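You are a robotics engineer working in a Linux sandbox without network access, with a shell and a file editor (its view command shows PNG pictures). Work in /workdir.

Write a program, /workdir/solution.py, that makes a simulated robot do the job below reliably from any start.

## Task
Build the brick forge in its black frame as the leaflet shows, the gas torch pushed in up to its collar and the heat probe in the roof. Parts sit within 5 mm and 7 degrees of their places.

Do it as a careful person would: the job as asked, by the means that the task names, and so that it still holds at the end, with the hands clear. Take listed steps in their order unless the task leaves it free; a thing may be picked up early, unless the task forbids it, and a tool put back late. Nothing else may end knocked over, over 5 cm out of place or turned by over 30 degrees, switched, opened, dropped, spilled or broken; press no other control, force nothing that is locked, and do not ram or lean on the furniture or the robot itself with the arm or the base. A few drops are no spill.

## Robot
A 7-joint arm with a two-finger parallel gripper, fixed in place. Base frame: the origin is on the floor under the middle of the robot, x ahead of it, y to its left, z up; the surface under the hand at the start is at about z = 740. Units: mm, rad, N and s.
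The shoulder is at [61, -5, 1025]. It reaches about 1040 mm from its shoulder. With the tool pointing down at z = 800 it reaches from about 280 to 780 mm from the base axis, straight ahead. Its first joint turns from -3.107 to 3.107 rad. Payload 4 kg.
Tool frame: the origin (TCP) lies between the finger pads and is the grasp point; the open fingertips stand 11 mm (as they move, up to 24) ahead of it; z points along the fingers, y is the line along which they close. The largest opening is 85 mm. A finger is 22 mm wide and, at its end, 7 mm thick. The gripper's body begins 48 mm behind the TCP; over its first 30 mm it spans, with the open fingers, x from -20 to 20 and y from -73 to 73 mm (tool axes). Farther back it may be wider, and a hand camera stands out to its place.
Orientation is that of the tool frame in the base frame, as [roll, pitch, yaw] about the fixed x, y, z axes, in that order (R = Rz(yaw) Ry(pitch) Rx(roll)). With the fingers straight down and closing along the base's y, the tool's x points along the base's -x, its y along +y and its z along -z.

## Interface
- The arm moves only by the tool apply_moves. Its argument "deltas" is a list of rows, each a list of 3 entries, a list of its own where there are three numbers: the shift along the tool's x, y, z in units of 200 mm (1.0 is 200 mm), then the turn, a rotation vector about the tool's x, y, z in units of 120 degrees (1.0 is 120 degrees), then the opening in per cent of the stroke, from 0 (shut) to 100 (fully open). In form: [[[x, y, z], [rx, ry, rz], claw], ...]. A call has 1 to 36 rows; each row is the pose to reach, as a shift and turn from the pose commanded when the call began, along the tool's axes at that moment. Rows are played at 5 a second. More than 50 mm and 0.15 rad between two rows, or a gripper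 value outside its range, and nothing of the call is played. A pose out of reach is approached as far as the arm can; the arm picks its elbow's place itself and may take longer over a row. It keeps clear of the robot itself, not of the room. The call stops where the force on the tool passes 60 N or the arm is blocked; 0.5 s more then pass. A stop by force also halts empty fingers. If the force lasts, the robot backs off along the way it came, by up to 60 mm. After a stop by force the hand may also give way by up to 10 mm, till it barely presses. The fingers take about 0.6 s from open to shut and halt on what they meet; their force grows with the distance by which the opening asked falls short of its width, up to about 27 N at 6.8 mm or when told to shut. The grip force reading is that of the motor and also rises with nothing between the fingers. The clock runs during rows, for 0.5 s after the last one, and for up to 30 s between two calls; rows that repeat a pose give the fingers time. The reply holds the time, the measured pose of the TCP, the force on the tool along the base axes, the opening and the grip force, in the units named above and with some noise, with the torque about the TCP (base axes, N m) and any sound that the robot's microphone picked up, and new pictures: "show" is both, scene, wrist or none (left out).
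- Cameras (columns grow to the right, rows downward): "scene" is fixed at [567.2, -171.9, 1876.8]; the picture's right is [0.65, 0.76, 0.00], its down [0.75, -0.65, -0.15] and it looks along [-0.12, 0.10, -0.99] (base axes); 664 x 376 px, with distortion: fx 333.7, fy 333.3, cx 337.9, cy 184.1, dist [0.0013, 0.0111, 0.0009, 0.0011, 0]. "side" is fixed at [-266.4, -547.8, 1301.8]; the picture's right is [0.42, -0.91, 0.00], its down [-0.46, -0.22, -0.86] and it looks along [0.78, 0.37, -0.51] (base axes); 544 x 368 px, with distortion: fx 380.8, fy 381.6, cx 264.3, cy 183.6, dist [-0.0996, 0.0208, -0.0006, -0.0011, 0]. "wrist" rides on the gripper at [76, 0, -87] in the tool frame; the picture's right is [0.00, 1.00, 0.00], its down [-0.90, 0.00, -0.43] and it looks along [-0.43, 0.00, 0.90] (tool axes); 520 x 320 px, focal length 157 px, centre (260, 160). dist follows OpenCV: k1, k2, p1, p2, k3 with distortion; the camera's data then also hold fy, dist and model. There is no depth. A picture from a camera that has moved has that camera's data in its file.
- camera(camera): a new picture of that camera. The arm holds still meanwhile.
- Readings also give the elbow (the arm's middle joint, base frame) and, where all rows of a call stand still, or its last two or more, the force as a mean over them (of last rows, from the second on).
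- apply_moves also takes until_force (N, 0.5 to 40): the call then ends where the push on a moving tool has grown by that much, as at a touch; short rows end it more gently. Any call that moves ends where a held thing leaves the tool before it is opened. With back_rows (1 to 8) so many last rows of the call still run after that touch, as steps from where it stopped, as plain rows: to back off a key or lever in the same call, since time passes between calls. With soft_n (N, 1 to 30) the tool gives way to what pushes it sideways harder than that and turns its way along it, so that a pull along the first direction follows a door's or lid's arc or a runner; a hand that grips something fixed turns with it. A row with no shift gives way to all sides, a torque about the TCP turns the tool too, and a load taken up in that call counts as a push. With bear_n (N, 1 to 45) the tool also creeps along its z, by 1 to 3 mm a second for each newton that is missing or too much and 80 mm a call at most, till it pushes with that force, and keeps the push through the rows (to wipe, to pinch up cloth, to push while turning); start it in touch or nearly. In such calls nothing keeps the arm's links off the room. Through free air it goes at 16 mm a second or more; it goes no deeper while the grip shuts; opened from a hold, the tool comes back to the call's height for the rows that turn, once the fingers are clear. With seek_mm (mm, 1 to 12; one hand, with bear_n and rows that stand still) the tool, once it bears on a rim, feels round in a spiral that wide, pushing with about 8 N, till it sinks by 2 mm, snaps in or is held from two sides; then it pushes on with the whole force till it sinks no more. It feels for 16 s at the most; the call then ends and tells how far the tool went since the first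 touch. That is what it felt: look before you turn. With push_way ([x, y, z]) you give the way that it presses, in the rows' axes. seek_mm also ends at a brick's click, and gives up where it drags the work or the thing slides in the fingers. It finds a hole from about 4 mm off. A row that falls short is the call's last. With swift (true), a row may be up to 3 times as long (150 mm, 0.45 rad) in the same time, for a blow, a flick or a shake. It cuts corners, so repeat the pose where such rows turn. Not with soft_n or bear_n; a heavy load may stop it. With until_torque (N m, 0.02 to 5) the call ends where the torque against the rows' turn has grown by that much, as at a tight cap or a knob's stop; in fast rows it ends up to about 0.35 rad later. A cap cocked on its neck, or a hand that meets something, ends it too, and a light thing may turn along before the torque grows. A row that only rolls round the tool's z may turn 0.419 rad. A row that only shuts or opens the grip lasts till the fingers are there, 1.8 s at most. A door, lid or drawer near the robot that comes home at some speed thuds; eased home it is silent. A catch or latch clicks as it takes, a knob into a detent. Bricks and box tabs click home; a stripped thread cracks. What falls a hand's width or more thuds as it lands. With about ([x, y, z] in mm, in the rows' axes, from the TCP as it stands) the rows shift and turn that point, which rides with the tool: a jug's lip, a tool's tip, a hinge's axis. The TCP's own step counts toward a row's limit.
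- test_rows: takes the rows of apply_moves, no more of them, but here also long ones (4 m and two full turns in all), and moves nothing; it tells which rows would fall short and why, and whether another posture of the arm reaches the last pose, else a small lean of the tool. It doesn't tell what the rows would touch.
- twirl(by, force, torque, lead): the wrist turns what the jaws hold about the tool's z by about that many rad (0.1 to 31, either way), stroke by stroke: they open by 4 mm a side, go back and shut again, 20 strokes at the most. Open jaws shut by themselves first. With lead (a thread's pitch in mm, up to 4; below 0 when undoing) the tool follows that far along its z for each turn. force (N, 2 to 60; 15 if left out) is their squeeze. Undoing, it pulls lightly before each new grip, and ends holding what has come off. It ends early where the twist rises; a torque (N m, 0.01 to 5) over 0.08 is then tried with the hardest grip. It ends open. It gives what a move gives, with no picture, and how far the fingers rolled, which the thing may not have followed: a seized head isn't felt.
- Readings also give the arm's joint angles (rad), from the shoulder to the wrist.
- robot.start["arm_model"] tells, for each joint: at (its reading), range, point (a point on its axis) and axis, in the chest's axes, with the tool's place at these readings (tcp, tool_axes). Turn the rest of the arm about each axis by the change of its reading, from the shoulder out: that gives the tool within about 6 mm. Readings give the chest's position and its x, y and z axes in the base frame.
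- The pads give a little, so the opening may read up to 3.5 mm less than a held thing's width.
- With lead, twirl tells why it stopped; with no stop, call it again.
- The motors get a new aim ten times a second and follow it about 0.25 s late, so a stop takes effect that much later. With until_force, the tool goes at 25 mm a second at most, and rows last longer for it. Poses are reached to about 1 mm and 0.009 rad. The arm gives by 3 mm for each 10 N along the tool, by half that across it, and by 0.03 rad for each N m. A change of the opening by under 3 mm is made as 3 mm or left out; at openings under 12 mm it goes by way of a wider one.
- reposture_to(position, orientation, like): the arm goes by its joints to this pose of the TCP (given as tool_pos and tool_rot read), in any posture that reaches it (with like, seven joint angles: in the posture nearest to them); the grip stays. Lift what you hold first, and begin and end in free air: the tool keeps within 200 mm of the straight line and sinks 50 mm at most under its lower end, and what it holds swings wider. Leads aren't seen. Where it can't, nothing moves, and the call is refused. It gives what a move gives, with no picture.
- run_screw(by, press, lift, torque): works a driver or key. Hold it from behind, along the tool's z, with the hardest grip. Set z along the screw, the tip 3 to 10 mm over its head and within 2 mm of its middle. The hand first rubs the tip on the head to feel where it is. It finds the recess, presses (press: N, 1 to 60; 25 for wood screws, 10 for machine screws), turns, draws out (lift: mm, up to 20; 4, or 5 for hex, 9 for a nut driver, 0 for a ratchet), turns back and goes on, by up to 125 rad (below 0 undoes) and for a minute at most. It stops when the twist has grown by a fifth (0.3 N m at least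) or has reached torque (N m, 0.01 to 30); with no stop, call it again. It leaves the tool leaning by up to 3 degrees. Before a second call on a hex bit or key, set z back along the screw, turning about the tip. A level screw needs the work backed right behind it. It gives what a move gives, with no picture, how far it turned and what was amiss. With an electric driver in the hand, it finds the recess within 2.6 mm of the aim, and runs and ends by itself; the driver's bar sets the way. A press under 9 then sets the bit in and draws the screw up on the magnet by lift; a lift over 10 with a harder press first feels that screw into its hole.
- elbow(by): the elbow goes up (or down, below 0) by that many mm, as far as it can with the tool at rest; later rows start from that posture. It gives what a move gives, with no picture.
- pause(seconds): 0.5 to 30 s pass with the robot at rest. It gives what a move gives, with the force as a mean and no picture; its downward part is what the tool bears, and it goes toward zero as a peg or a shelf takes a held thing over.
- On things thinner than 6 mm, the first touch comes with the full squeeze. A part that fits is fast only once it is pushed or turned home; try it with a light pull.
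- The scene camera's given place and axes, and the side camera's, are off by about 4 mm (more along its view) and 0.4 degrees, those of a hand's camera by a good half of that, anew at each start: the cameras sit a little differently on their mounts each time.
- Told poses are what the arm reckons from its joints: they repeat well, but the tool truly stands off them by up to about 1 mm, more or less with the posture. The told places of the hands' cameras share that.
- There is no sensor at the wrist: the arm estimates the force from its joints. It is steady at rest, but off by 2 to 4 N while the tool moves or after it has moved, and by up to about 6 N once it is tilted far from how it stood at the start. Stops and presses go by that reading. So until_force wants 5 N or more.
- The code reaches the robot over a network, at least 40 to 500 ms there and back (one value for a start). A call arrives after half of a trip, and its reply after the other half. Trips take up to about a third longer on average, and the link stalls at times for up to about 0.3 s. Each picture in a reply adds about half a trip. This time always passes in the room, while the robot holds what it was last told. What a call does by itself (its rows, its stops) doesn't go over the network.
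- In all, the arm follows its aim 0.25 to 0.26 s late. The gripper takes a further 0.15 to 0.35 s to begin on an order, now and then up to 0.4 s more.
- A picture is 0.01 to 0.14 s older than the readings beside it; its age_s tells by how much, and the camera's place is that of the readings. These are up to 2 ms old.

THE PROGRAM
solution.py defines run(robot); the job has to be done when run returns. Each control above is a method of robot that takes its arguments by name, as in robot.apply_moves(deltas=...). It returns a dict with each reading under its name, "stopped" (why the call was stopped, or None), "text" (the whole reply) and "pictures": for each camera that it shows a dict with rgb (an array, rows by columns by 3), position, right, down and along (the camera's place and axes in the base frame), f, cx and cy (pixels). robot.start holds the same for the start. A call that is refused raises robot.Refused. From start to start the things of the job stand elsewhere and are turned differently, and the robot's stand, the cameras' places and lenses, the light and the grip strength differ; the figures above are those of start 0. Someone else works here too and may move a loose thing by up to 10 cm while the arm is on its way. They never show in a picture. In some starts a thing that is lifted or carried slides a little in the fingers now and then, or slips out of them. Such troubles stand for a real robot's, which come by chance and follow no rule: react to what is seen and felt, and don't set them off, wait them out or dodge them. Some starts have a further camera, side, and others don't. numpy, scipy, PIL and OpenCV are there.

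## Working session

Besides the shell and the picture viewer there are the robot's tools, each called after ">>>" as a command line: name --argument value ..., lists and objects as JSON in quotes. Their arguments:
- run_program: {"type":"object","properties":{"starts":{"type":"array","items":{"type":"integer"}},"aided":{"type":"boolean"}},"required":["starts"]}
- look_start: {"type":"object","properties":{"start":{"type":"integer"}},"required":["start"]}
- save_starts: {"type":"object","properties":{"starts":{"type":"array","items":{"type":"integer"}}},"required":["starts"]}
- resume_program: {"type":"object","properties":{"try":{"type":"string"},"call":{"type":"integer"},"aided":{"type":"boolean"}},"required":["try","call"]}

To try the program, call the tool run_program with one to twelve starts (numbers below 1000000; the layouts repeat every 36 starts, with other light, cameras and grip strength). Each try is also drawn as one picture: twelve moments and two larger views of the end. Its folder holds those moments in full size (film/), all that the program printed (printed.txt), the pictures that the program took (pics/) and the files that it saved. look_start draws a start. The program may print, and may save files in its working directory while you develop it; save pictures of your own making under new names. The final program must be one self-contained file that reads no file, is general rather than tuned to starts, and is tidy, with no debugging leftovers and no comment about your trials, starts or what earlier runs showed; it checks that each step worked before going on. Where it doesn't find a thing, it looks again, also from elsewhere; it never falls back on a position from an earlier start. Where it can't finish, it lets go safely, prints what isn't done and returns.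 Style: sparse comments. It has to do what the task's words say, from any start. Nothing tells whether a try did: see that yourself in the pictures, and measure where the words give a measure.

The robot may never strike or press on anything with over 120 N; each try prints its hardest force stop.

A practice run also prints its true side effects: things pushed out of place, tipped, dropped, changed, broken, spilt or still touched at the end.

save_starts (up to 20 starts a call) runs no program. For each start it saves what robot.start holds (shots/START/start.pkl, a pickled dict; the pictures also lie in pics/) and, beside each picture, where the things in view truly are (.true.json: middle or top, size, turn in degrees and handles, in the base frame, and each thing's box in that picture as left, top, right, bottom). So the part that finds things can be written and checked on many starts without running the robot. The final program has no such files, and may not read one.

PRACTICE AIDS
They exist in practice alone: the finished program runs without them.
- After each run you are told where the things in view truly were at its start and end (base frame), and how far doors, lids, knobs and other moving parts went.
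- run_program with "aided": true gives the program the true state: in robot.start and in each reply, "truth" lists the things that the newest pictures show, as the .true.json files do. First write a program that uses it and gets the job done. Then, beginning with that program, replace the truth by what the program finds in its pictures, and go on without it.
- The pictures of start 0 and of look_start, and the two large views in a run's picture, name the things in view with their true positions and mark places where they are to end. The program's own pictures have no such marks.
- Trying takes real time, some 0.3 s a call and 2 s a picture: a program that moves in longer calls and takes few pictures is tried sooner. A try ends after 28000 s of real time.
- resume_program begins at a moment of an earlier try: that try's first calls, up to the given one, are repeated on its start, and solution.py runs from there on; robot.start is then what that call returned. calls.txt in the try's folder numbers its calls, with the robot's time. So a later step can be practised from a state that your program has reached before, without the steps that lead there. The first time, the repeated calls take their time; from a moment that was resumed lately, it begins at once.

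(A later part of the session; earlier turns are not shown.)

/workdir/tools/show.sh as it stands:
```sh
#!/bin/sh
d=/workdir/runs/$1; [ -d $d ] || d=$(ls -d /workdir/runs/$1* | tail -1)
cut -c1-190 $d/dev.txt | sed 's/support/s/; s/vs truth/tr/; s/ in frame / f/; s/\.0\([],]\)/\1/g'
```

>>> run_program --starts '[215,223,224,225,226,227,228,229,230,231,232,233]' --aided true

```text
start 215: the program ran to its end; ended at 934 s after 470 calls; force stops 0; side effects: none; picture: runs/044_start215/film.png
truly, at the start (base frame, mm): hearth slab middle [454.0, 384.0, 751.0], turned 7.0 degrees; plain wall brick middle [593.0, 470.0, 778.0], turned -110.0 degrees; drilled wall brick middle [598.0, 618.0, 778.0], turned -2.0 degrees; back brick middle [655.0, 340.0, 770.0], turned 163.0 degrees; roof brick middle [556.0, 347.0, 756.0], turned 99.0 degrees; door brick middle [814.0, -61.0, 781.0], turned 103.0 degrees; roof brick middle [472.0, -195.0, 756.0], turned -156.0 degrees; door brick middle [817.0, -1.0, 781.0], turned 97.0 degrees; drilled roof brick middle [489.0, 34.0, 766.0], turned 73.0 degrees; gas torch middle [663.0, -168.0, 759.0], turned 30.0 degrees; heat probe middle [734.0, -38.0, 750.0], turned -83.0 degrees
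truly, at the end (base frame, mm): hearth slab middle [626.0, 210.0, 765.0], turned 90.0 degrees; plain wall brick middle [625.0, 256.0, 798.0], turned -90.0 degrees; drilled wall brick middle [626.0, 165.0, 798.0], turned -90.0 degrees; back brick middle [686.0, 211.0, 806.0], turned -90.0 degrees; roof brick middle [678.0, 211.0, 852.0], turned 90.0 degrees; door brick middle [529.0, 250.0, 795.0], turned 90.0 degrees; roof brick middle [573.0, 210.0, 852.0], turned 90.0 degrees; door brick middle [529.0, 170.0, 795.0], turned -90.0 degrees; drilled roof brick middle [626.0, 211.0, 862.0], turned -90.0 degrees; gas torch middle [626.0, 89.0, 798.0], turned -90.0 degrees; heat probe middle [626.0, 210.0, 868.0], turned 59.0 degrees; leaflet middle [885.0, 285.0, 873.0], turned -76.0 degrees
hearth slab: the hearth slab is not between the fingers as it should be
left door: something new lies near the door brick
left door: the door brick has slipped out of the fingers
the forge is built

start 223: the program ran to its end; ended at 864 s after 490 calls; force stops 0; side effects: none; picture: runs/044_start223/film.png
truly, at the start (base frame, mm): hearth slab middle [441.0, 545.0, 751.0], turned -92.0 degrees; plain wall brick middle [230.0, 430.0, 778.0], turned 125.0 degrees; drilled wall brick middle [318.0, 712.0, 778.0], turned -155.0 degrees; back brick middle [287.0, 366.0, 770.0], turned 151.0 degrees; roof brick middle [156.0, 591.0, 756.0], turned 40.0 degrees; door brick middle [407.0, 148.0, 781.0], turned 97.0 degrees; roof brick middle [582.0, 30.0, 756.0], turned -10.0 degrees; door brick middle [732.0, 30.0, 781.0], turned -132.0 degrees; drilled roof brick middle [762.0, 134.0, 766.0], turned 107.0 degrees; gas torch middle [302.0, 263.0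, 759.0], turned 133.0 degrees; heat probe middle [514.0, 133.0, 750.0], turned -48.0 degrees
truly, at the end (base frame, mm): hearth slab middle [471.0, 343.0, 765.0], turned -45.0 degrees; plain wall brick middle [439.0, 376.0, 798.0], turned 135.0 degrees; drilled wall brick middle [502.0, 311.0, 798.0], turned -45.0 degrees; back brick middle [513.0, 386.0, 806.0], turned 135.0 degrees; roof brick middle [433.0, 305.0, 852.0], turned -45.0 degrees; door brick middle [374.0, 304.0, 795.0], turned 135.0 degrees; roof brick middle [507.0, 381.0, 852.0], turned -45.0 degrees; door brick middle [430.0, 246.0, 795.0], turned -45.0 degrees; drilled roof brick middle [470.0, 343.0, 862.0], turned 135.0 degrees; gas torch middle [555.0, 257.0, 798.0], turned -45.0 degrees; heat probe middle [470.0, 343.0, 868.0], turned 112.0 degrees; leaflet middle [678.0, 578.0, 873.0], turned -46.0 degrees
drilled roof brick: the fingers met something on their way to the drilled roof brick
drilled roof brick: the drilled roof brick does not go into its place
the forge is built

start 224: the program ran to its end; ended at 823 s after 469 calls; force stops 0; side effects: none; picture: runs/044_start224/film.png
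truly, at the start (base frame, mm): hearth slab middle [622.0, 257.0, 751.0], turned 25.0 degrees; plain wall brick middle [609.0, 531.0, 778.0], turned -108.0 degrees; drilled wall brick middle [471.0, 442.0, 778.0], turned 94.0 degrees; back brick middle [405.0, 533.0, 770.0], turned -101.0 degrees; roof brick middle [325.0, 610.0, 756.0], turned -109.0 degrees; door brick middle [617.0, 76.0, 781.0], turned 141.0 degrees; roof brick middle [345.0, 154.0, 756.0], turned 141.0 degrees; door brick middle [302.0, 395.0, 781.0], turned 173.0 degrees; drilled roof brick middle [579.0, -112.0, 766.0], turned 151.0 degrees; gas torch middle [467.0, 4.0, 759.0], turned -172.0 degrees; heat probe middle [434.0, -120.0, 750.0], turned 121.0 degrees
truly, at the end (base frame, mm): hearth slab middle [476.0, 310.0, 765.0], turned 90.0 degrees; plain wall brick middle [476.0, 356.0, 798.0], turned -90.0 degrees; drilled wall brick middle [476.0, 265.0, 798.0], turned -90.0 degrees; back brick middle [536.0, 310.0, 806.0], turned -90.0 degrees; roof brick middle [422.0, 310.0, 852.0], turned -90.0 degrees; door brick middle [378.0, 270.0, 795.0], turned -90.0 degrees; roof brick middle [528.0, 311.0, 852.0], turned -90.0 degrees; door brick middle [378.0, 351.0, 795.0], turned -90.0 degrees; drilled roof brick middle [476.0, 310.0, 862.0], turned -90.0 degrees; gas torch middle [475.0, 188.0, 798.0], turned -90.0 degrees; heat probe middle [475.0, 310.0, 868.0], turned 34.0 degrees; leaflet middle [797.0, 265.0, 873.0], turned -91.0 degrees
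back brick: the back brick has slipped out of the fingers
back brick: the back brick has slipped out of the fingers
front roof brick: the roof brick has slipped out of the fingers
the forge is built

start 225: the program ran to its end; ended at 652 s after 367 calls; force stops 0; side effects: none; picture: runs/044_start225/film.png
truly, at the start (base frame, mm): hearth slab middle [602.0, 382.0, 751.0], turned -92.0 degrees; plain wall brick middle [645.0, 495.0, 778.0], turned -114.0 degrees; drilled wall brick middle [594.0, 620.0, 778.0], turned -67.0 degrees; back brick middle [713.0, 224.0, 770.0], turned -163.0 degrees; roof brick middle [404.0, 422.0, 756.0], turned -82.0 degrees; door brick middle [405.0, 46.0, 781.0], turned 93.0 degrees; roof brick middle [422.0, -190.0, 756.0], turned 44.0 degrees; door brick middle [478.0, 330.0, 781.0], turned 153.0 degrees; drilled roof brick middle [728.0, 146.0, 766.0], turned -175.0 degrees; gas torch middle [548.0, 26.0, 759.0], turned -4.0 degrees; heat probe middle [498.0, 82.0, 750.0], turned 19.0 degrees
truly, at the end (base frame, mm): hearth slab middle [576.0, 210.0, 765.0], turned 90.0 degrees; plain wall brick middle [576.0, 255.0, 798.0], turned 90.0 degrees; drilled wall brick middle [575.0, 165.0, 798.0], turned 90.0 degrees; back brick middle [636.0, 211.0, 806.0], turned 90.0 degrees; roof brick middle [628.0, 210.0, 852.0], turned 90.0 degrees; door brick middle [478.0, 170.0, 795.0], turned -90.0 degrees; roof brick middle [523.0, 210.0, 852.0], turned 90.0 degrees; door brick middle [479.0, 252.0, 795.0], turned -90.0 degrees; drilled roof brick middle [575.0, 210.0, 862.0], turned 90.0 degrees; gas torch middle [574.0, 89.0, 798.0], turned -90.0 degrees; heat probe middle [576.0, 209.0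, 868.0], turned -35.0 degrees
the forge is built

start 226: the program ran to its end; ended at 917 s after 532 calls; force stops 0; side effects: none; picture: runs/044_start226/film.png
truly, at the start (base frame, mm): hearth slab middle [405.0, 267.0, 751.0], turned 98.0 degrees; plain wall brick middle [595.0, 257.0, 778.0], turned -57.0 degrees; drilled wall brick middle [524.0, 388.0, 778.0], turned 78.0 degrees; back brick middle [628.0, 155.0, 770.0], turned 4.0 degrees; roof brick middle [359.0, 499.0, 756.0], turned -56.0 degrees; door brick middle [287.0, 114.0, 781.0], turned -163.0 degrees; roof brick middle [350.0, -344.0, 756.0], turned 31.0 degrees; door brick middle [284.0, -175.0, 781.0], turned -144.0 degrees; drilled roof brick middle [537.0, -317.0, 766.0], turned 111.0 degrees; gas torch middle [392.0, -31.0, 759.0], turned 135.0 degrees; heat probe middle [464.0, -210.0, 754.0], turned -80.0 degrees
truly, at the end (base frame, mm): hearth slab middle [475.0, 111.0, 765.0], turned -90.0 degrees; plain wall brick middle [475.0, 156.0, 798.0], turned -90.0 degrees; drilled wall brick middle [475.0, 65.0, 798.0], turned 90.0 degrees; back brick middle [536.0, 111.0, 806.0], turned -90.0 degrees; roof brick middle [528.0, 111.0, 852.0], turned -90.0 degrees; door brick middle [379.0, 151.0, 795.0], turned -90.0 degrees; roof brick middle [423.0, 110.0, 852.0], turned -90.0 degrees; door brick middle [379.0, 70.0, 795.0], turned 90.0 degrees; drilled roof brick middle [475.0, 111.0, 862.0], turned 90.0 degrees; gas torch middle [476.0, -11.0, 798.0], turned -90.0 degrees; heat probe middle [475.0, 112.0, 868.0], turned 171.0 degrees; leaflet middle [792.0, 26.0, 873.0], turned -87.0 degrees
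drilled wall: the wall brick has slipped out of the fingers
drilled roof brick: the drilled roof brick has slipped out of the fingers
the forge is built

start 227: the program ran to its end; ended at 595 s after 336 calls; force stops 0; side effects: none; picture: runs/044_start227/film.png
truly, at the start (base frame, mm): hearth slab middle [404.0, 208.0, 751.0], turned 19.0 degrees; plain wall brick middle [673.0, 288.0, 778.0], turned -34.0 degrees; drilled wall brick middle [670.0, 427.0, 778.0], turned 80.0 degrees; back brick middle [391.0, 74.0, 770.0], turned 163.0 degrees; roof brick middle [486.0, 377.0, 756.0], turned -93.0 degrees; door brick middle [655.0, -131.0, 781.0], turned 58.0 degrees; roof brick middle [391.0, -285.0, 756.0], turned -108.0 degrees; door brick middle [736.0, -156.0, 781.0], turned 150.0 degrees; drilled roof brick middle [725.0, 74.0, 766.0], turned -86.0 degrees; gas torch middle [491.0, -229.0, 759.0], turned -79.0 degrees; heat probe middle [740.0, -42.0, 750.0], turned -57.0 degrees
truly, at the end (base frame, mm): hearth slab middle [576.0, 110.0, 765.0], turned 90.0 degrees; plain wall brick middle [575.0, 156.0, 798.0], turned 90.0 degrees; drilled wall brick middle [576.0, 65.0, 798.0], turned 90.0 degrees; back brick middle [636.0, 110.0, 806.0], turned 90.0 degrees; roof brick middle [628.0, 111.0, 852.0], turned -90.0 degrees; door brick middle [479.0, 150.0, 795.0], turned 90.0 degrees; roof brick middle [522.0, 111.0, 852.0], turned -90.0 degrees; door brick middle [479.0, 71.0, 795.0], turned 90.0 degrees; drilled roof brick middle [575.0, 111.0, 862.0], turned 90.0 degrees; gas torch middle [576.0, -11.0, 798.0], turned -90.0 degrees; heat probe middle [575.0, 110.0, 868.0], turned -10.0 degrees; leaflet middle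 [890.0, 83.0, 873.0], turned -90.0 degrees
the forge is built

start 228: the program ran to its end; ended at 681 s after 395 calls; force stops 0; side effects: none; picture: runs/044_start228/film.png
truly, at the start (base frame, mm): hearth slab middle [520.0, -469.0, 751.0], turned -115.0 degrees; plain wall brick middle [583.0, -397.0, 778.0], turned 39.0 degrees; drilled wall brick middle [438.0, -248.0, 778.0], turned -92.0 degrees; back brick middle [292.0, -259.0, 770.0], turned -103.0 degrees; roof brick middle [501.0, -85.0, 756.0], turned 50.0 degrees; door brick middle [343.0, -598.0, 781.0], turned 93.0 degrees; roof brick middle [140.0, -411.0, 756.0], turned -142.0 degrees; door brick middle [383.0, -373.0, 781.0], turned 106.0 degrees; drilled roof brick middle [223.0, -733.0, 766.0], turned 125.0 degrees; gas torch middle [-22.0, -670.0, 759.0], turned -135.0 degrees; heat probe middle [386.0, -489.0, 767.0], turned 97.0 degrees
truly, at the end (base frame, mm): hearth slab middle [344.0, -471.0, 765.0], turned -135.0 degrees; plain wall brick middle [376.0, -439.0, 798.0], turned 45.0 degrees; drilled wall brick middle [311.0, -503.0, 798.0], turned 45.0 degrees; back brick middle [387.0, -513.0, 806.0], turned 45.0 degrees; roof brick middle [307.0, -433.0, 852.0], turned -135.0 degrees; door brick middle [246.0, -430.0, 795.0], turned 44.0 degrees; roof brick middle [381.0, -507.0, 852.0], turned 45.0 degrees; door brick middle [304.0, -373.0, 795.0], turned -135.0 degrees; drilled roof brick middle [344.0, -471.0, 862.0], turned -135.0 degrees; gas torch middle [257.0, -556.0, 798.0], turned -135.0 degrees; heat probe middle [345.0, -471.0, 868.0], turned -96.0 degrees; leaflet middle [542.0, -738.0, 873.0], turned -138.0 degrees
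heat probe: the heat probe is not where it was
the forge is built

start 229: the program ran to its end; ended at 668 s after 370 calls; force stops 0; side effects: none; picture: runs/044_start229/film.png
truly, at the start (base frame, mm): hearth slab middle [625.0, 111.0, 751.0], turned 167.0 degrees; plain wall brick middle [333.0, 204.0, 778.0], turned 24.0 degrees; drilled wall brick middle [476.0, 453.0, 778.0], turned 128.0 degrees; back brick middle [477.0, 172.0, 770.0], turned -96.0 degrees; roof brick middle [323.0, 410.0, 756.0], turned 34.0 degrees; door brick middle [301.0, 89.0, 781.0], turned 15.0 degrees; roof brick middle [322.0, -345.0, 756.0], turned -1.0 degrees; door brick middle [323.0, -194.0, 781.0], turned -2.0 degrees; drilled roof brick middle [571.0, -360.0, 766.0], turned -124.0 degrees; gas torch middle [499.0, -85.0, 759.0], turned -169.0 degrees; heat probe middle [618.0, -245.0, 750.0], turned 102.0 degrees
truly, at the end (base frame, mm): hearth slab middle [475.0, 10.0, 765.0], turned -90.0 degrees; plain wall brick middle [475.0, 55.0, 798.0], turned 90.0 degrees; drilled wall brick middle [476.0, -35.0, 798.0], turned 90.0 degrees; back brick middle [536.0, 11.0, 806.0], turned 90.0 degrees; roof brick middle [423.0, 10.0, 852.0], turned -90.0 degrees; door brick middle [379.0, 51.0, 795.0], turned 90.0 degrees; roof brick middle [528.0, 11.0, 852.0], turned -90.0 degrees; door brick middle [379.0, -30.0, 795.0], turned -90.0 degrees; drilled roof brick middle [475.0, 10.0, 862.0], turned 90.0 degrees; gas torch middle [476.0, -111.0, 798.0], turned -90.0 degrees; heat probe middle [475.0, 10.0, 868.0], turned -37.0 degrees; leaflet middle [809.0, -53.0, 873.0], turned -88.0 degrees
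the forge is built

start 230: the program ran to its end; ended at 652 s after 338 calls; force stops 0; side effects: none; picture: runs/044_start230/film.png
truly, at the start (base frame, mm): hearth slab middle [682.0, 251.0, 751.0], turned -170.0 degrees; plain wall brick middle [606.0, 565.0, 778.0], turned -35.0 degrees; drilled wall brick middle [435.0, 567.0, 778.0], turned 84.0 degrees; back brick middle [464.0, 400.0, 770.0], turned -96.0 degrees; roof brick middle [610.0, 415.0, 756.0], turned 176.0 degrees; door brick middle [410.0, 30.0, 781.0], turned 50.0 degrees; roof brick middle [375.0, -48.0, 756.0], turned -175.0 degrees; door brick middle [411.0, -132.0, 781.0], turned 89.0 degrees; drilled roof brick middle [661.0, -73.0, 766.0], turned -3.0 degrees; gas torch middle [533.0, 218.0, 778.0], turned 97.0 degrees; heat probe middle [670.0, 82.0, 750.0], turned 21.0 degrees
truly, at the end (base frame, mm): hearth slab middle [526.0, 260.0, 765.0], turned 90.0 degrees; plain wall brick middle [526.0, 306.0, 798.0], turned -90.0 degrees; drilled wall brick middle [526.0, 215.0, 798.0], turned 90.0 degrees; back brick middle [585.0, 261.0, 806.0], turned -90.0 degrees; roof brick middle [578.0, 261.0, 852.0], turned 90.0 degrees; door brick middle [428.0, 301.0, 795.0], turned -90.0 degrees; roof brick middle [473.0, 260.0, 852.0], turned -90.0 degrees; door brick middle [428.0, 219.0, 795.0], turned -90.0 degrees; drilled roof brick middle [525.0, 261.0, 862.0], turned 90.0 degrees; gas torch middle [526.0, 139.0, 798.0], turned -90.0 degrees; heat probe middle [525.0, 260.0, 868.0], turned 166.0 degrees; leaflet middle [858.0, 274.0, 873.0], turned -91.0 degrees
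the forge is built

start 231: the program ran to its end; ended at 627 s after 352 calls; force stops 0; side effects: none; picture: runs/044_start231/film.png
truly, at the start (base frame, mm): hearth slab middle [540.0, 424.0, 751.0], turned 126.0 degrees; plain wall brick middle [577.0, 645.0, 778.0], turned -90.0 degrees; drilled wall brick middle [611.0, 563.0, 778.0], turned 113.0 degrees; back brick middle [351.0, 470.0, 770.0], turned 20.0 degrees; roof brick middle [418.0, 588.0, 756.0], turned 42.0 degrees; door brick middle [664.0, 153.0, 781.0], turned -3.0 degrees; roof brick middle [384.0, -122.0, 756.0], turned -66.0 degrees; door brick middle [639.0, -65.0, 781.0], turned 176.0 degrees; drilled roof brick middle [600.0, -167.0, 766.0], turned 146.0 degrees; gas torch middle [420.0, 220.0, 777.0], turned -159.0 degrees; heat probe middle [423.0, 28.0, 750.0], turned -44.0 degrees
truly, at the end (base frame, mm): hearth slab middle [526.0, 210.0, 765.0], turned 90.0 degrees; plain wall brick middle [526.0, 256.0, 798.0], turned -90.0 degrees; drilled wall brick middle [525.0, 165.0, 798.0], turned -90.0 degrees; back brick middle [586.0, 211.0, 806.0], turned -90.0 degrees; roof brick middle [473.0, 211.0, 852.0], turned -90.0 degrees; door brick middle [429.0, 251.0, 795.0], turned 90.0 degrees; roof brick middle [578.0, 211.0, 852.0], turned 90.0 degrees; door brick middle [429.0, 170.0, 795.0], turned -90.0 degrees; drilled roof brick middle [526.0, 211.0, 862.0], turned 90.0 degrees; gas torch middle [524.0, 89.0, 798.0], turned -90.0 degrees; heat probe middle [526.0, 211.0, 868.0], turned 177.0 degrees; leaflet middle [814.0, 255.0, 873.0], turned -91.0 degrees
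the forge is built

start 232: the program ran to its end; ended at 768 s after 438 calls; force stops 0; side effects: none; picture: runs/044_start232/film.png
truly, at the start (base frame, mm): hearth slab middle [534.0, 326.0, 751.0], turned -94.0 degrees; plain wall brick middle [635.0, 64.0, 778.0], turned 149.0 degrees; drilled wall brick middle [543.0, 475.0, 778.0], turned -69.0 degrees; back brick middle [310.0, 324.0, 770.0], turned -98.0 degrees; roof brick middle [382.0, 460.0, 756.0], turned -107.0 degrees; door brick middle [385.0, 309.0, 781.0], turned 37.0 degrees; roof brick middle [353.0, -216.0, 756.0], turned -116.0 degrees; door brick middle [282.0, 190.0, 781.0], turned 113.0 degrees; drilled roof brick middle [385.0, -19.0, 766.0], turned -162.0 degrees; gas torch middle [445.0, -165.0, 776.0], turned -90.0 degrees; heat probe middle [302.0, 93.0, 750.0], turned 3.0 degrees
truly, at the end (base frame, mm): hearth slab middle [476.0, 161.0, 765.0], turned -90.0 degrees; plain wall brick middle [476.0, 206.0, 798.0], turned -90.0 degrees; drilled wall brick middle [476.0, 115.0, 798.0], turned 90.0 degrees; back brick middle [536.0, 161.0, 806.0], turned -90.0 degrees; roof brick middle [528.0, 160.0, 852.0], turned -90.0 degrees; door brick middle [379.0, 120.0, 795.0], turned -90.0 degrees; roof brick middle [423.0, 160.0, 852.0], turned 90.0 degrees; door brick middle [379.0, 201.0, 795.0], turned -90.0 degrees; drilled roof brick middle [476.0, 160.0, 862.0], turned -90.0 degrees; gas torch middle [475.0, 39.0, 798.0], turned -90.0 degrees; heat probe middle [476.0, 160.0, 868.0], turned 56.0 degrees; leaflet middle [817.0, 159.0, 873.0], turned -88.0 degrees
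back brick: the back brick has slipped out of the fingers
gas torch: the gas torch has slipped out of the fingers
the forge is built

start 233: the program ran to its end; ended at 650 s after 368 calls; force stops 0; side effects: none; picture: runs/044_start233/film.png
truly, at the start (base frame, mm): hearth slab middle [378.0, 271.0, 751.0], turned 178.0 degrees; plain wall brick middle [667.0, 332.0, 778.0], turned -65.0 degrees; drilled wall brick middle [636.0, 487.0, 778.0], turned -34.0 degrees; back brick middle [707.0, 126.0, 770.0], turned -155.0 degrees; roof brick middle [527.0, 334.0, 756.0], turned -66.0 degrees; door brick middle [449.0, -158.0, 781.0], turned -20.0 degrees; roof brick middle [446.0, -262.0, 756.0], turned 110.0 degrees; door brick middle [481.0, -82.0, 781.0], turned -130.0 degrees; drilled roof brick middle [679.0, -171.0, 766.0], turned 137.0 degrees; gas torch middle [545.0, -215.0, 776.0], turned -90.0 degrees; heat probe middle [726.0, 24.0, 750.0], turned 97.0 degrees
truly, at the end (base frame, mm): hearth slab middle [575.0, 111.0, 765.0], turned -90.0 degrees; plain wall brick middle [575.0, 155.0, 798.0], turned -90.0 degrees; drilled wall brick middle [576.0, 65.0, 798.0], turned -90.0 degrees; back brick middle [635.0, 110.0, 806.0], turned 90.0 degrees; roof brick middle [628.0, 111.0, 852.0], turned -90.0 degrees; door brick middle [479.0, 69.0, 795.0], turned -90.0 degrees; roof brick middle [523.0, 111.0, 852.0], turned 90.0 degrees; door brick middle [478.0, 151.0, 795.0], turned -90.0 degrees; drilled roof brick middle [575.0, 110.0, 862.0], turned -89.0 degrees; gas torch middle [576.0, -11.0, 798.0], turned -90.0 degrees; heat probe middle [575.0, 110.0, 868.0], turned 37.0 degrees; leaflet middle [902.0,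 65.0, 873.0], turned -90.0 degrees
the forge is built
```

```bash
cd /workdir/tools; ./show.sh 044_start223 | cut -c1-190 | sed -n '/ERROR front roof/,$p' | head -62; echo =====; ./show.sh 044_start215 | cut -c1-190 | grep -B4 -A8 "not between"
```

```text
  #48 ERROR front roof brick mean [-1,-0.9,0.5] max [1.1,0.9,0.6] tr [0.2,-0.3,0.1] tilt 0
  #49 ERROR front roof brick mean [-1.3,-0.6,0.1] max [1.4,0.7,0.2] tr [-0.2,-0.4,-0.3] tilt 0
  #49 ERROR front roof brick mean [-1.3,-0.6,0.1] max [1.4,0.7,0.2] tr [-0.2,-0.4,-0.3] tilt 0
MOVE drilled roof brick -> drilled roof brick cost 0.9 width 52.0 open 78 G [0,0,33] z [-0,-0,-1] real 526
  #50 confirm drilled roof brick [761.7,133.5,766] moved [0,0.5,-0] s 0.94 colour 0.79 tr [-0.3,-0.5,0] tilt 0
   t358 play 4 jaws 78/78.8 [8] off [2.1,0.4,5.5] [11,4,2] F [1,-2,9]  
TROUBLE the fingers met something on their way to the drilled roof brick
  NOT STAYING drilled roof brick [762,133,766] 0.09 0.14
STOCK True 5 ['leafl', 'probe', 'torch', 'clutt', 'clutt', 'clutt'] holes crown [[0.03,1.1],[3.76,3.61]]
MOVE drilled roof brick -> drilled roof brick cost 3.7 width 52.0 open 78 G [0,0,33] z [0.21,0.05,-0.98] real 615
  #59 confirm drilled roof brick [827.9,93.5,766] moved [-0.1,0.7,-0] s 0.96 colour 0.79 tr [-0.1,-0.5,0] tilt 0
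   t430 play 1 jaws 0/54.4  off [-0.3,-0.3,0] [-0,-0,-1] F [-1,1,0]  
  #60 held drilled roof brick shift [0.2,-0,-2.5] turn [0,-2,-1] s 0.76 tr [3.6,1,-1.7] tilt 0 f[81.3,-431.5,128.2]
  #61 held drilled roof brick shift [0.1,-0.2,-0.2] turn [1,5,1] s 0.76 tr [1.9,2.5,-2.6] tilt 13 f[-0.3,-0.1,163.3]
  #61 forge [-0.08,-0.03,-0] -1.2
   t444 play 4 jaws 0/54.4 [9] off [0.2,0.2,25.1] [1,1,0] F [-1,0,1] stopped in row 3: the force on the tool changed by as much a 
  #62 held drilled roof brick shift [0.2,-0.4,0.3] turn [1,-3,-0] s 0.78 tr [1.9,2.8,-3.3] tilt 13 f[0,0.1,145.5]
  #62 ERROR drilled roof brick mean [0,0.1,24] max [0.1,0.2,24.3] tr [1.9,2.8,-3.3] tilt 13
  #63 held drilled roof brick shift [0,0.8,0] turn [-1,-1,-0] s 0.74 tr [2.1,3.1,-3] tilt 13 f[0.3,0.3,162.9]
  #63 forge [0.08,-0.17,-0.01] 0.2
   t453 play 4 jaws 0/54.4 [9] off [0.3,0.6,25.6] [-2,-2,1] F [-0,1,-1] stopped in row 3: the force on the tool changed by as much a 
  #64 held drilled roof brick shift [0.5,-0.5,-0.1] turn [0,-8,0] s 0.73 tr [2,3,-3.1] tilt 13 f[0.1,-1,145.8]
  #64 ERROR drilled roof brick mean [0.1,-1,24.3] max [0.2,1.1,24.8] tr [2,3,-3.1] tilt 13
  #65 held drilled roof brick shift [-0.3,0.3,-0.6] turn [-0,5,0] s 0.74 tr [2.2,3.2,-3.1] tilt 12 f[-0.3,-1.7,162.8]
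  #65 forge [-0.09,0.04,0] 0.5
   t462 play 4 jaws 0/54.4 [9] off [0.1,0.3,24.7] [-0,1,1] F [-1,-1,-1] stopped in row 3: the force on the tool changed by as much a 
  #66 held drilled roof brick shift [-0.2,-0,0.2] turn [0,1,-0] s 0.76 tr [2.5,2.6,-3.6] tilt 13 f[0.3,1.2,145.3]
  #66 ERROR drilled roof brick mean [0.3,1.2,23.8] max [0.3,1.2,23.8] tr [2.5,2.6,-3.6] tilt 13
  #67 held drilled roof brick shift [-0.1,0,0.2] turn [0,-2,-0] s 0.74 tr [2.2,2.2,-3.2] tilt 13 f[-0.2,1.1,163.7]
  #67 forge [-0.15,0.01,0.02] -0.5
   t470 play 4 jaws 0/54.4 [9] off [0.5,0,25.8] [4,-1,-8] F [-1,-1,0] stopped in row 3: the force on the tool changed by as much a 
  #68 held drilled roof brick shift [0,-0.1,-0] turn [0,4,0] s 0.77 tr [2.4,2.8,-2.7] tilt 12 f[-0.8,-0,146.1]
  #68 ERROR drilled roof brick mean [-0.8,-0,24.6] max [1.5,0.4,25.2] tr [2.4,2.8,-2.7] tilt 12
  #69 held drilled roof brick shift [0.4,-0.1,-0] turn [1,-1,-0] s 0.73 tr [2.4,3.2,-3.6] tilt 13 f[-1.3,0.9,163.2]
  #69 forge [-0.02,0.1,0.01] 0.1
   t479 play 4 jaws 0/54.4 [9] off [-0,0.1,24.8] [4,-6,0] F [0,1,-0] stopped in row 3: the force on the tool changed by as much a 
  #70 held drilled roof brick shift [-0,-0,0.4] turn [0,-9,-1] s 0.75 tr [2.1,2.6,-3.2] tilt 12 f[1.6,-0.1,145.6]
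  #70 ERROR drilled roof brick mean [1.6,-0.1,24.1] max [1.8,0.2,24.4] tr [2.1,2.6,-3.2] tilt 12
  #71 held drilled roof brick shift [0,0.1,-0.7] turn [0,3,-0] s 0.74 tr [2.1,2.1,-3.3] tilt 13 f[1.3,-0.4,162.5]
  #71 forge [-0.11,-0.22,0.01] -0.1
   t487 play 4 jaws 0/54.4 [9] off [0.3,0,25] [-1,3,2] F [0,1,-0] stopped in row 3: the force on the tool changed by as much a 
  #72 held drilled roof brick shift [0.4,0.1,0.6] turn [-0,-4,-0] s 0.77 tr [1.4,2.5,-2.8] tilt 12 f[0.4,-3,146]
  #72 ERROR drilled roof brick mean [0.4,-3,24.5] max [0.6,3.3,25] tr [1.4,2.5,-2.8] tilt 12
  #73 held drilled roof brick shift [-0.2,0.1,-0] turn [-0,0,0] s 0.70 tr [1.8,2.4,-2.7] tilt 12 f[-0,-2.6,164.1]
  #73 forge [0.05,-0.01,0.01] 1.1
   t496 play 4 jaws 0/54.4 [9] off [-0.1,0.2,25.5] [-1,-1,2] F [-0,-1,-1] stopped in row 3: the force on the tool changed by as much a 
  #74 held drilled roof brick shift [-0.3,-0.3,0.2] turn [1,-2,-1] s 0.74 tr [2.1,2.1,-2.7] tilt 12 f[-0.1,2.6,146.1]
  #74 ERROR drilled roof brick mean [-0.1,2.6,24.6] max [0.3,2.7,24.7] tr [2.1,2.1,-2.7] tilt 12
TROUBLE the drilled roof brick does not go into its place
  #75 held drilled roof brick shift [-0.1,0.7,-0.3] turn [-1,-2,0] s 0.78 tr [2.1,-3.3,-2.3] tilt 12 f[-64.8,264.7,125.5]
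PLACED 0.62 0.86 0.87 0.71 0.85 0.90
STOCK True 5 ['leafl', 'probe', 'torch', 'clutt', 'clutt', 'clutt', 'clutt'] holes crown [[0.05,1.3],[2.12,3.52]]
MOVE drilled roof brick -> drilled roof brick cost 0.9 width 52.0 open 78 G [0,0,33] z [0,0,-1] real 872
  #84 confirm drilled roof brick [235.4,489.1,766] moved [-1.2,4.2,0] s 0.95 colour 0.95 tr [0.4,-0.9,0] tilt 0
  #85 held drilled roof brick shift [-0.2,0.6,0.7] turn [-1,-3,-1] s 0.93 tr [0.2,-0.3,0.6] tilt 0 f[-62.6,269.6,26.4]
  #86 held drilled roof brick shift [0.3,-0.3,-0.3] turn [0,0,-2] s 0.92 tr [-0.4,-0.1,0.1] tilt 0 f[-62.2,269.4,125.9]
  #87 held drilled roof brick shift [-0,-0.7,-0.1] turn [1,1,-1] s 0.92 tr [-0.4,0.1,0.6] tilt 0 f[-0.5,0.1,163.4]
  #87 forge [-0.01,0.1,0.01] -1.1
  #88 held drilled roof brick shift [-0,0.1,0.4] turn [1,-4,0] s 0.92 tr [-1,-0.3,0.4] tilt 0 f[0.3,0.2,122.2]
  #88 ERROR drilled roof brick mean [0.3,0.2,0.7] max [0.5,0.3,0.8] tr [-1,-0.3,0.4] tilt 0
  #89 ERROR drilled roof brick mean [-0.1,0.3,0.2] max [0.3,0.5,0.5] tr [-0.3,-0.5,-0.1] tilt 0
  #89 ERROR drilled roof brick mean [-0.1,0.3,0.2] max [0.3,0.5,0.5] tr [-0.3,-0.5,-0.1] tilt 0
=====
STOCK True 11 ['leafl', 'probe', 'torch', 'clutt', 'clutt'] holes [0.03,2.18] [0.72,0.38] crown [[0,0.04],[3.15,3.1]]
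MOVE hearth slab -> hearth slab cost 0.9 width 55.0 open 81 G [0,0,17] z [0,0,-1] real 118
  #8 confirm hearth slab [454.6,386.1,751] moved [0.2,0.9,0] s 0.89 colour 0.98 tr [0.6,2.1,-0] tilt 0
  #9 held hearth slab shift [59.3,0.4,-0.5] turn [0,-1,-6] s 0.86 tr [-0.6,1,-0.5] tilt 0 f[-177.5,234.2,10.5]
TROUBLE the hearth slab is not between the fingers as it should be
PLACED
STOCK True 11 ['leafl', 'probe', 'torch', 'clutt', 'clutt', 'clutt'] holes [0.03,3.47] [0.65,1] crown [[0.01,0.37],[2.94,2.92]]
MOVE hearth slab -> hearth slab cost 0.9 width 55.0 open 81 G [0,0,17] z [0,-0,-1] real 210
  #18 confirm hearth slab [449,445,751] moved [0.6,-0.1,0.5] s 0.88 colour 0.98 tr [0,1,-0] tilt 0
  #19 held hearth slab shift [-0.6,0.1,-0.3] turn [-0,4,-1] s 0.89 tr [0.4,0.5,-0.3] tilt 0 f[-176.5,233.7,10.8]
  #20 held hearth slab shift [0.2,0.4,0.4] turn [-0,5,-7] s 0.87 tr [0.8,0.9,-0.4] tilt 0 f[-176.1,234.1,110.6]
  #21 held hearth slab shift [-0.4,-0.3,-6.3] turn [0,-2,4] s 0.86 tr [0.6,0.7,0.3] tilt 0 f[-3.3,-0.1,66.3]
  #21 forge [0.02,-0.13,0.04] 0.1
```

```bash
cd /workdir; ls; wc -l src/*.py; diff -r src /tmp/src_044 && echo same; cat build.sh
```

```text
build.sh
pics
runs
shots
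solution.py
src
start0
tools
   173 src/a_geom.py
   172 src/b_models.py
   227 src/c_vision.py
    64 src/d_kin.py
   397 src/e_detect.py
    79 src/f_arm.py
   481 src/g_plan.py
   439 src/h_job.py
  2032 total
same
#!/bin/sh
cd /workdir
if [ "$1" = final ]; then cat src/[a-y]_*.py > solution.py; else cat src/[a-y]_*.py tools/dev.py > solution.py; fi
python3 -c "import solution"
```

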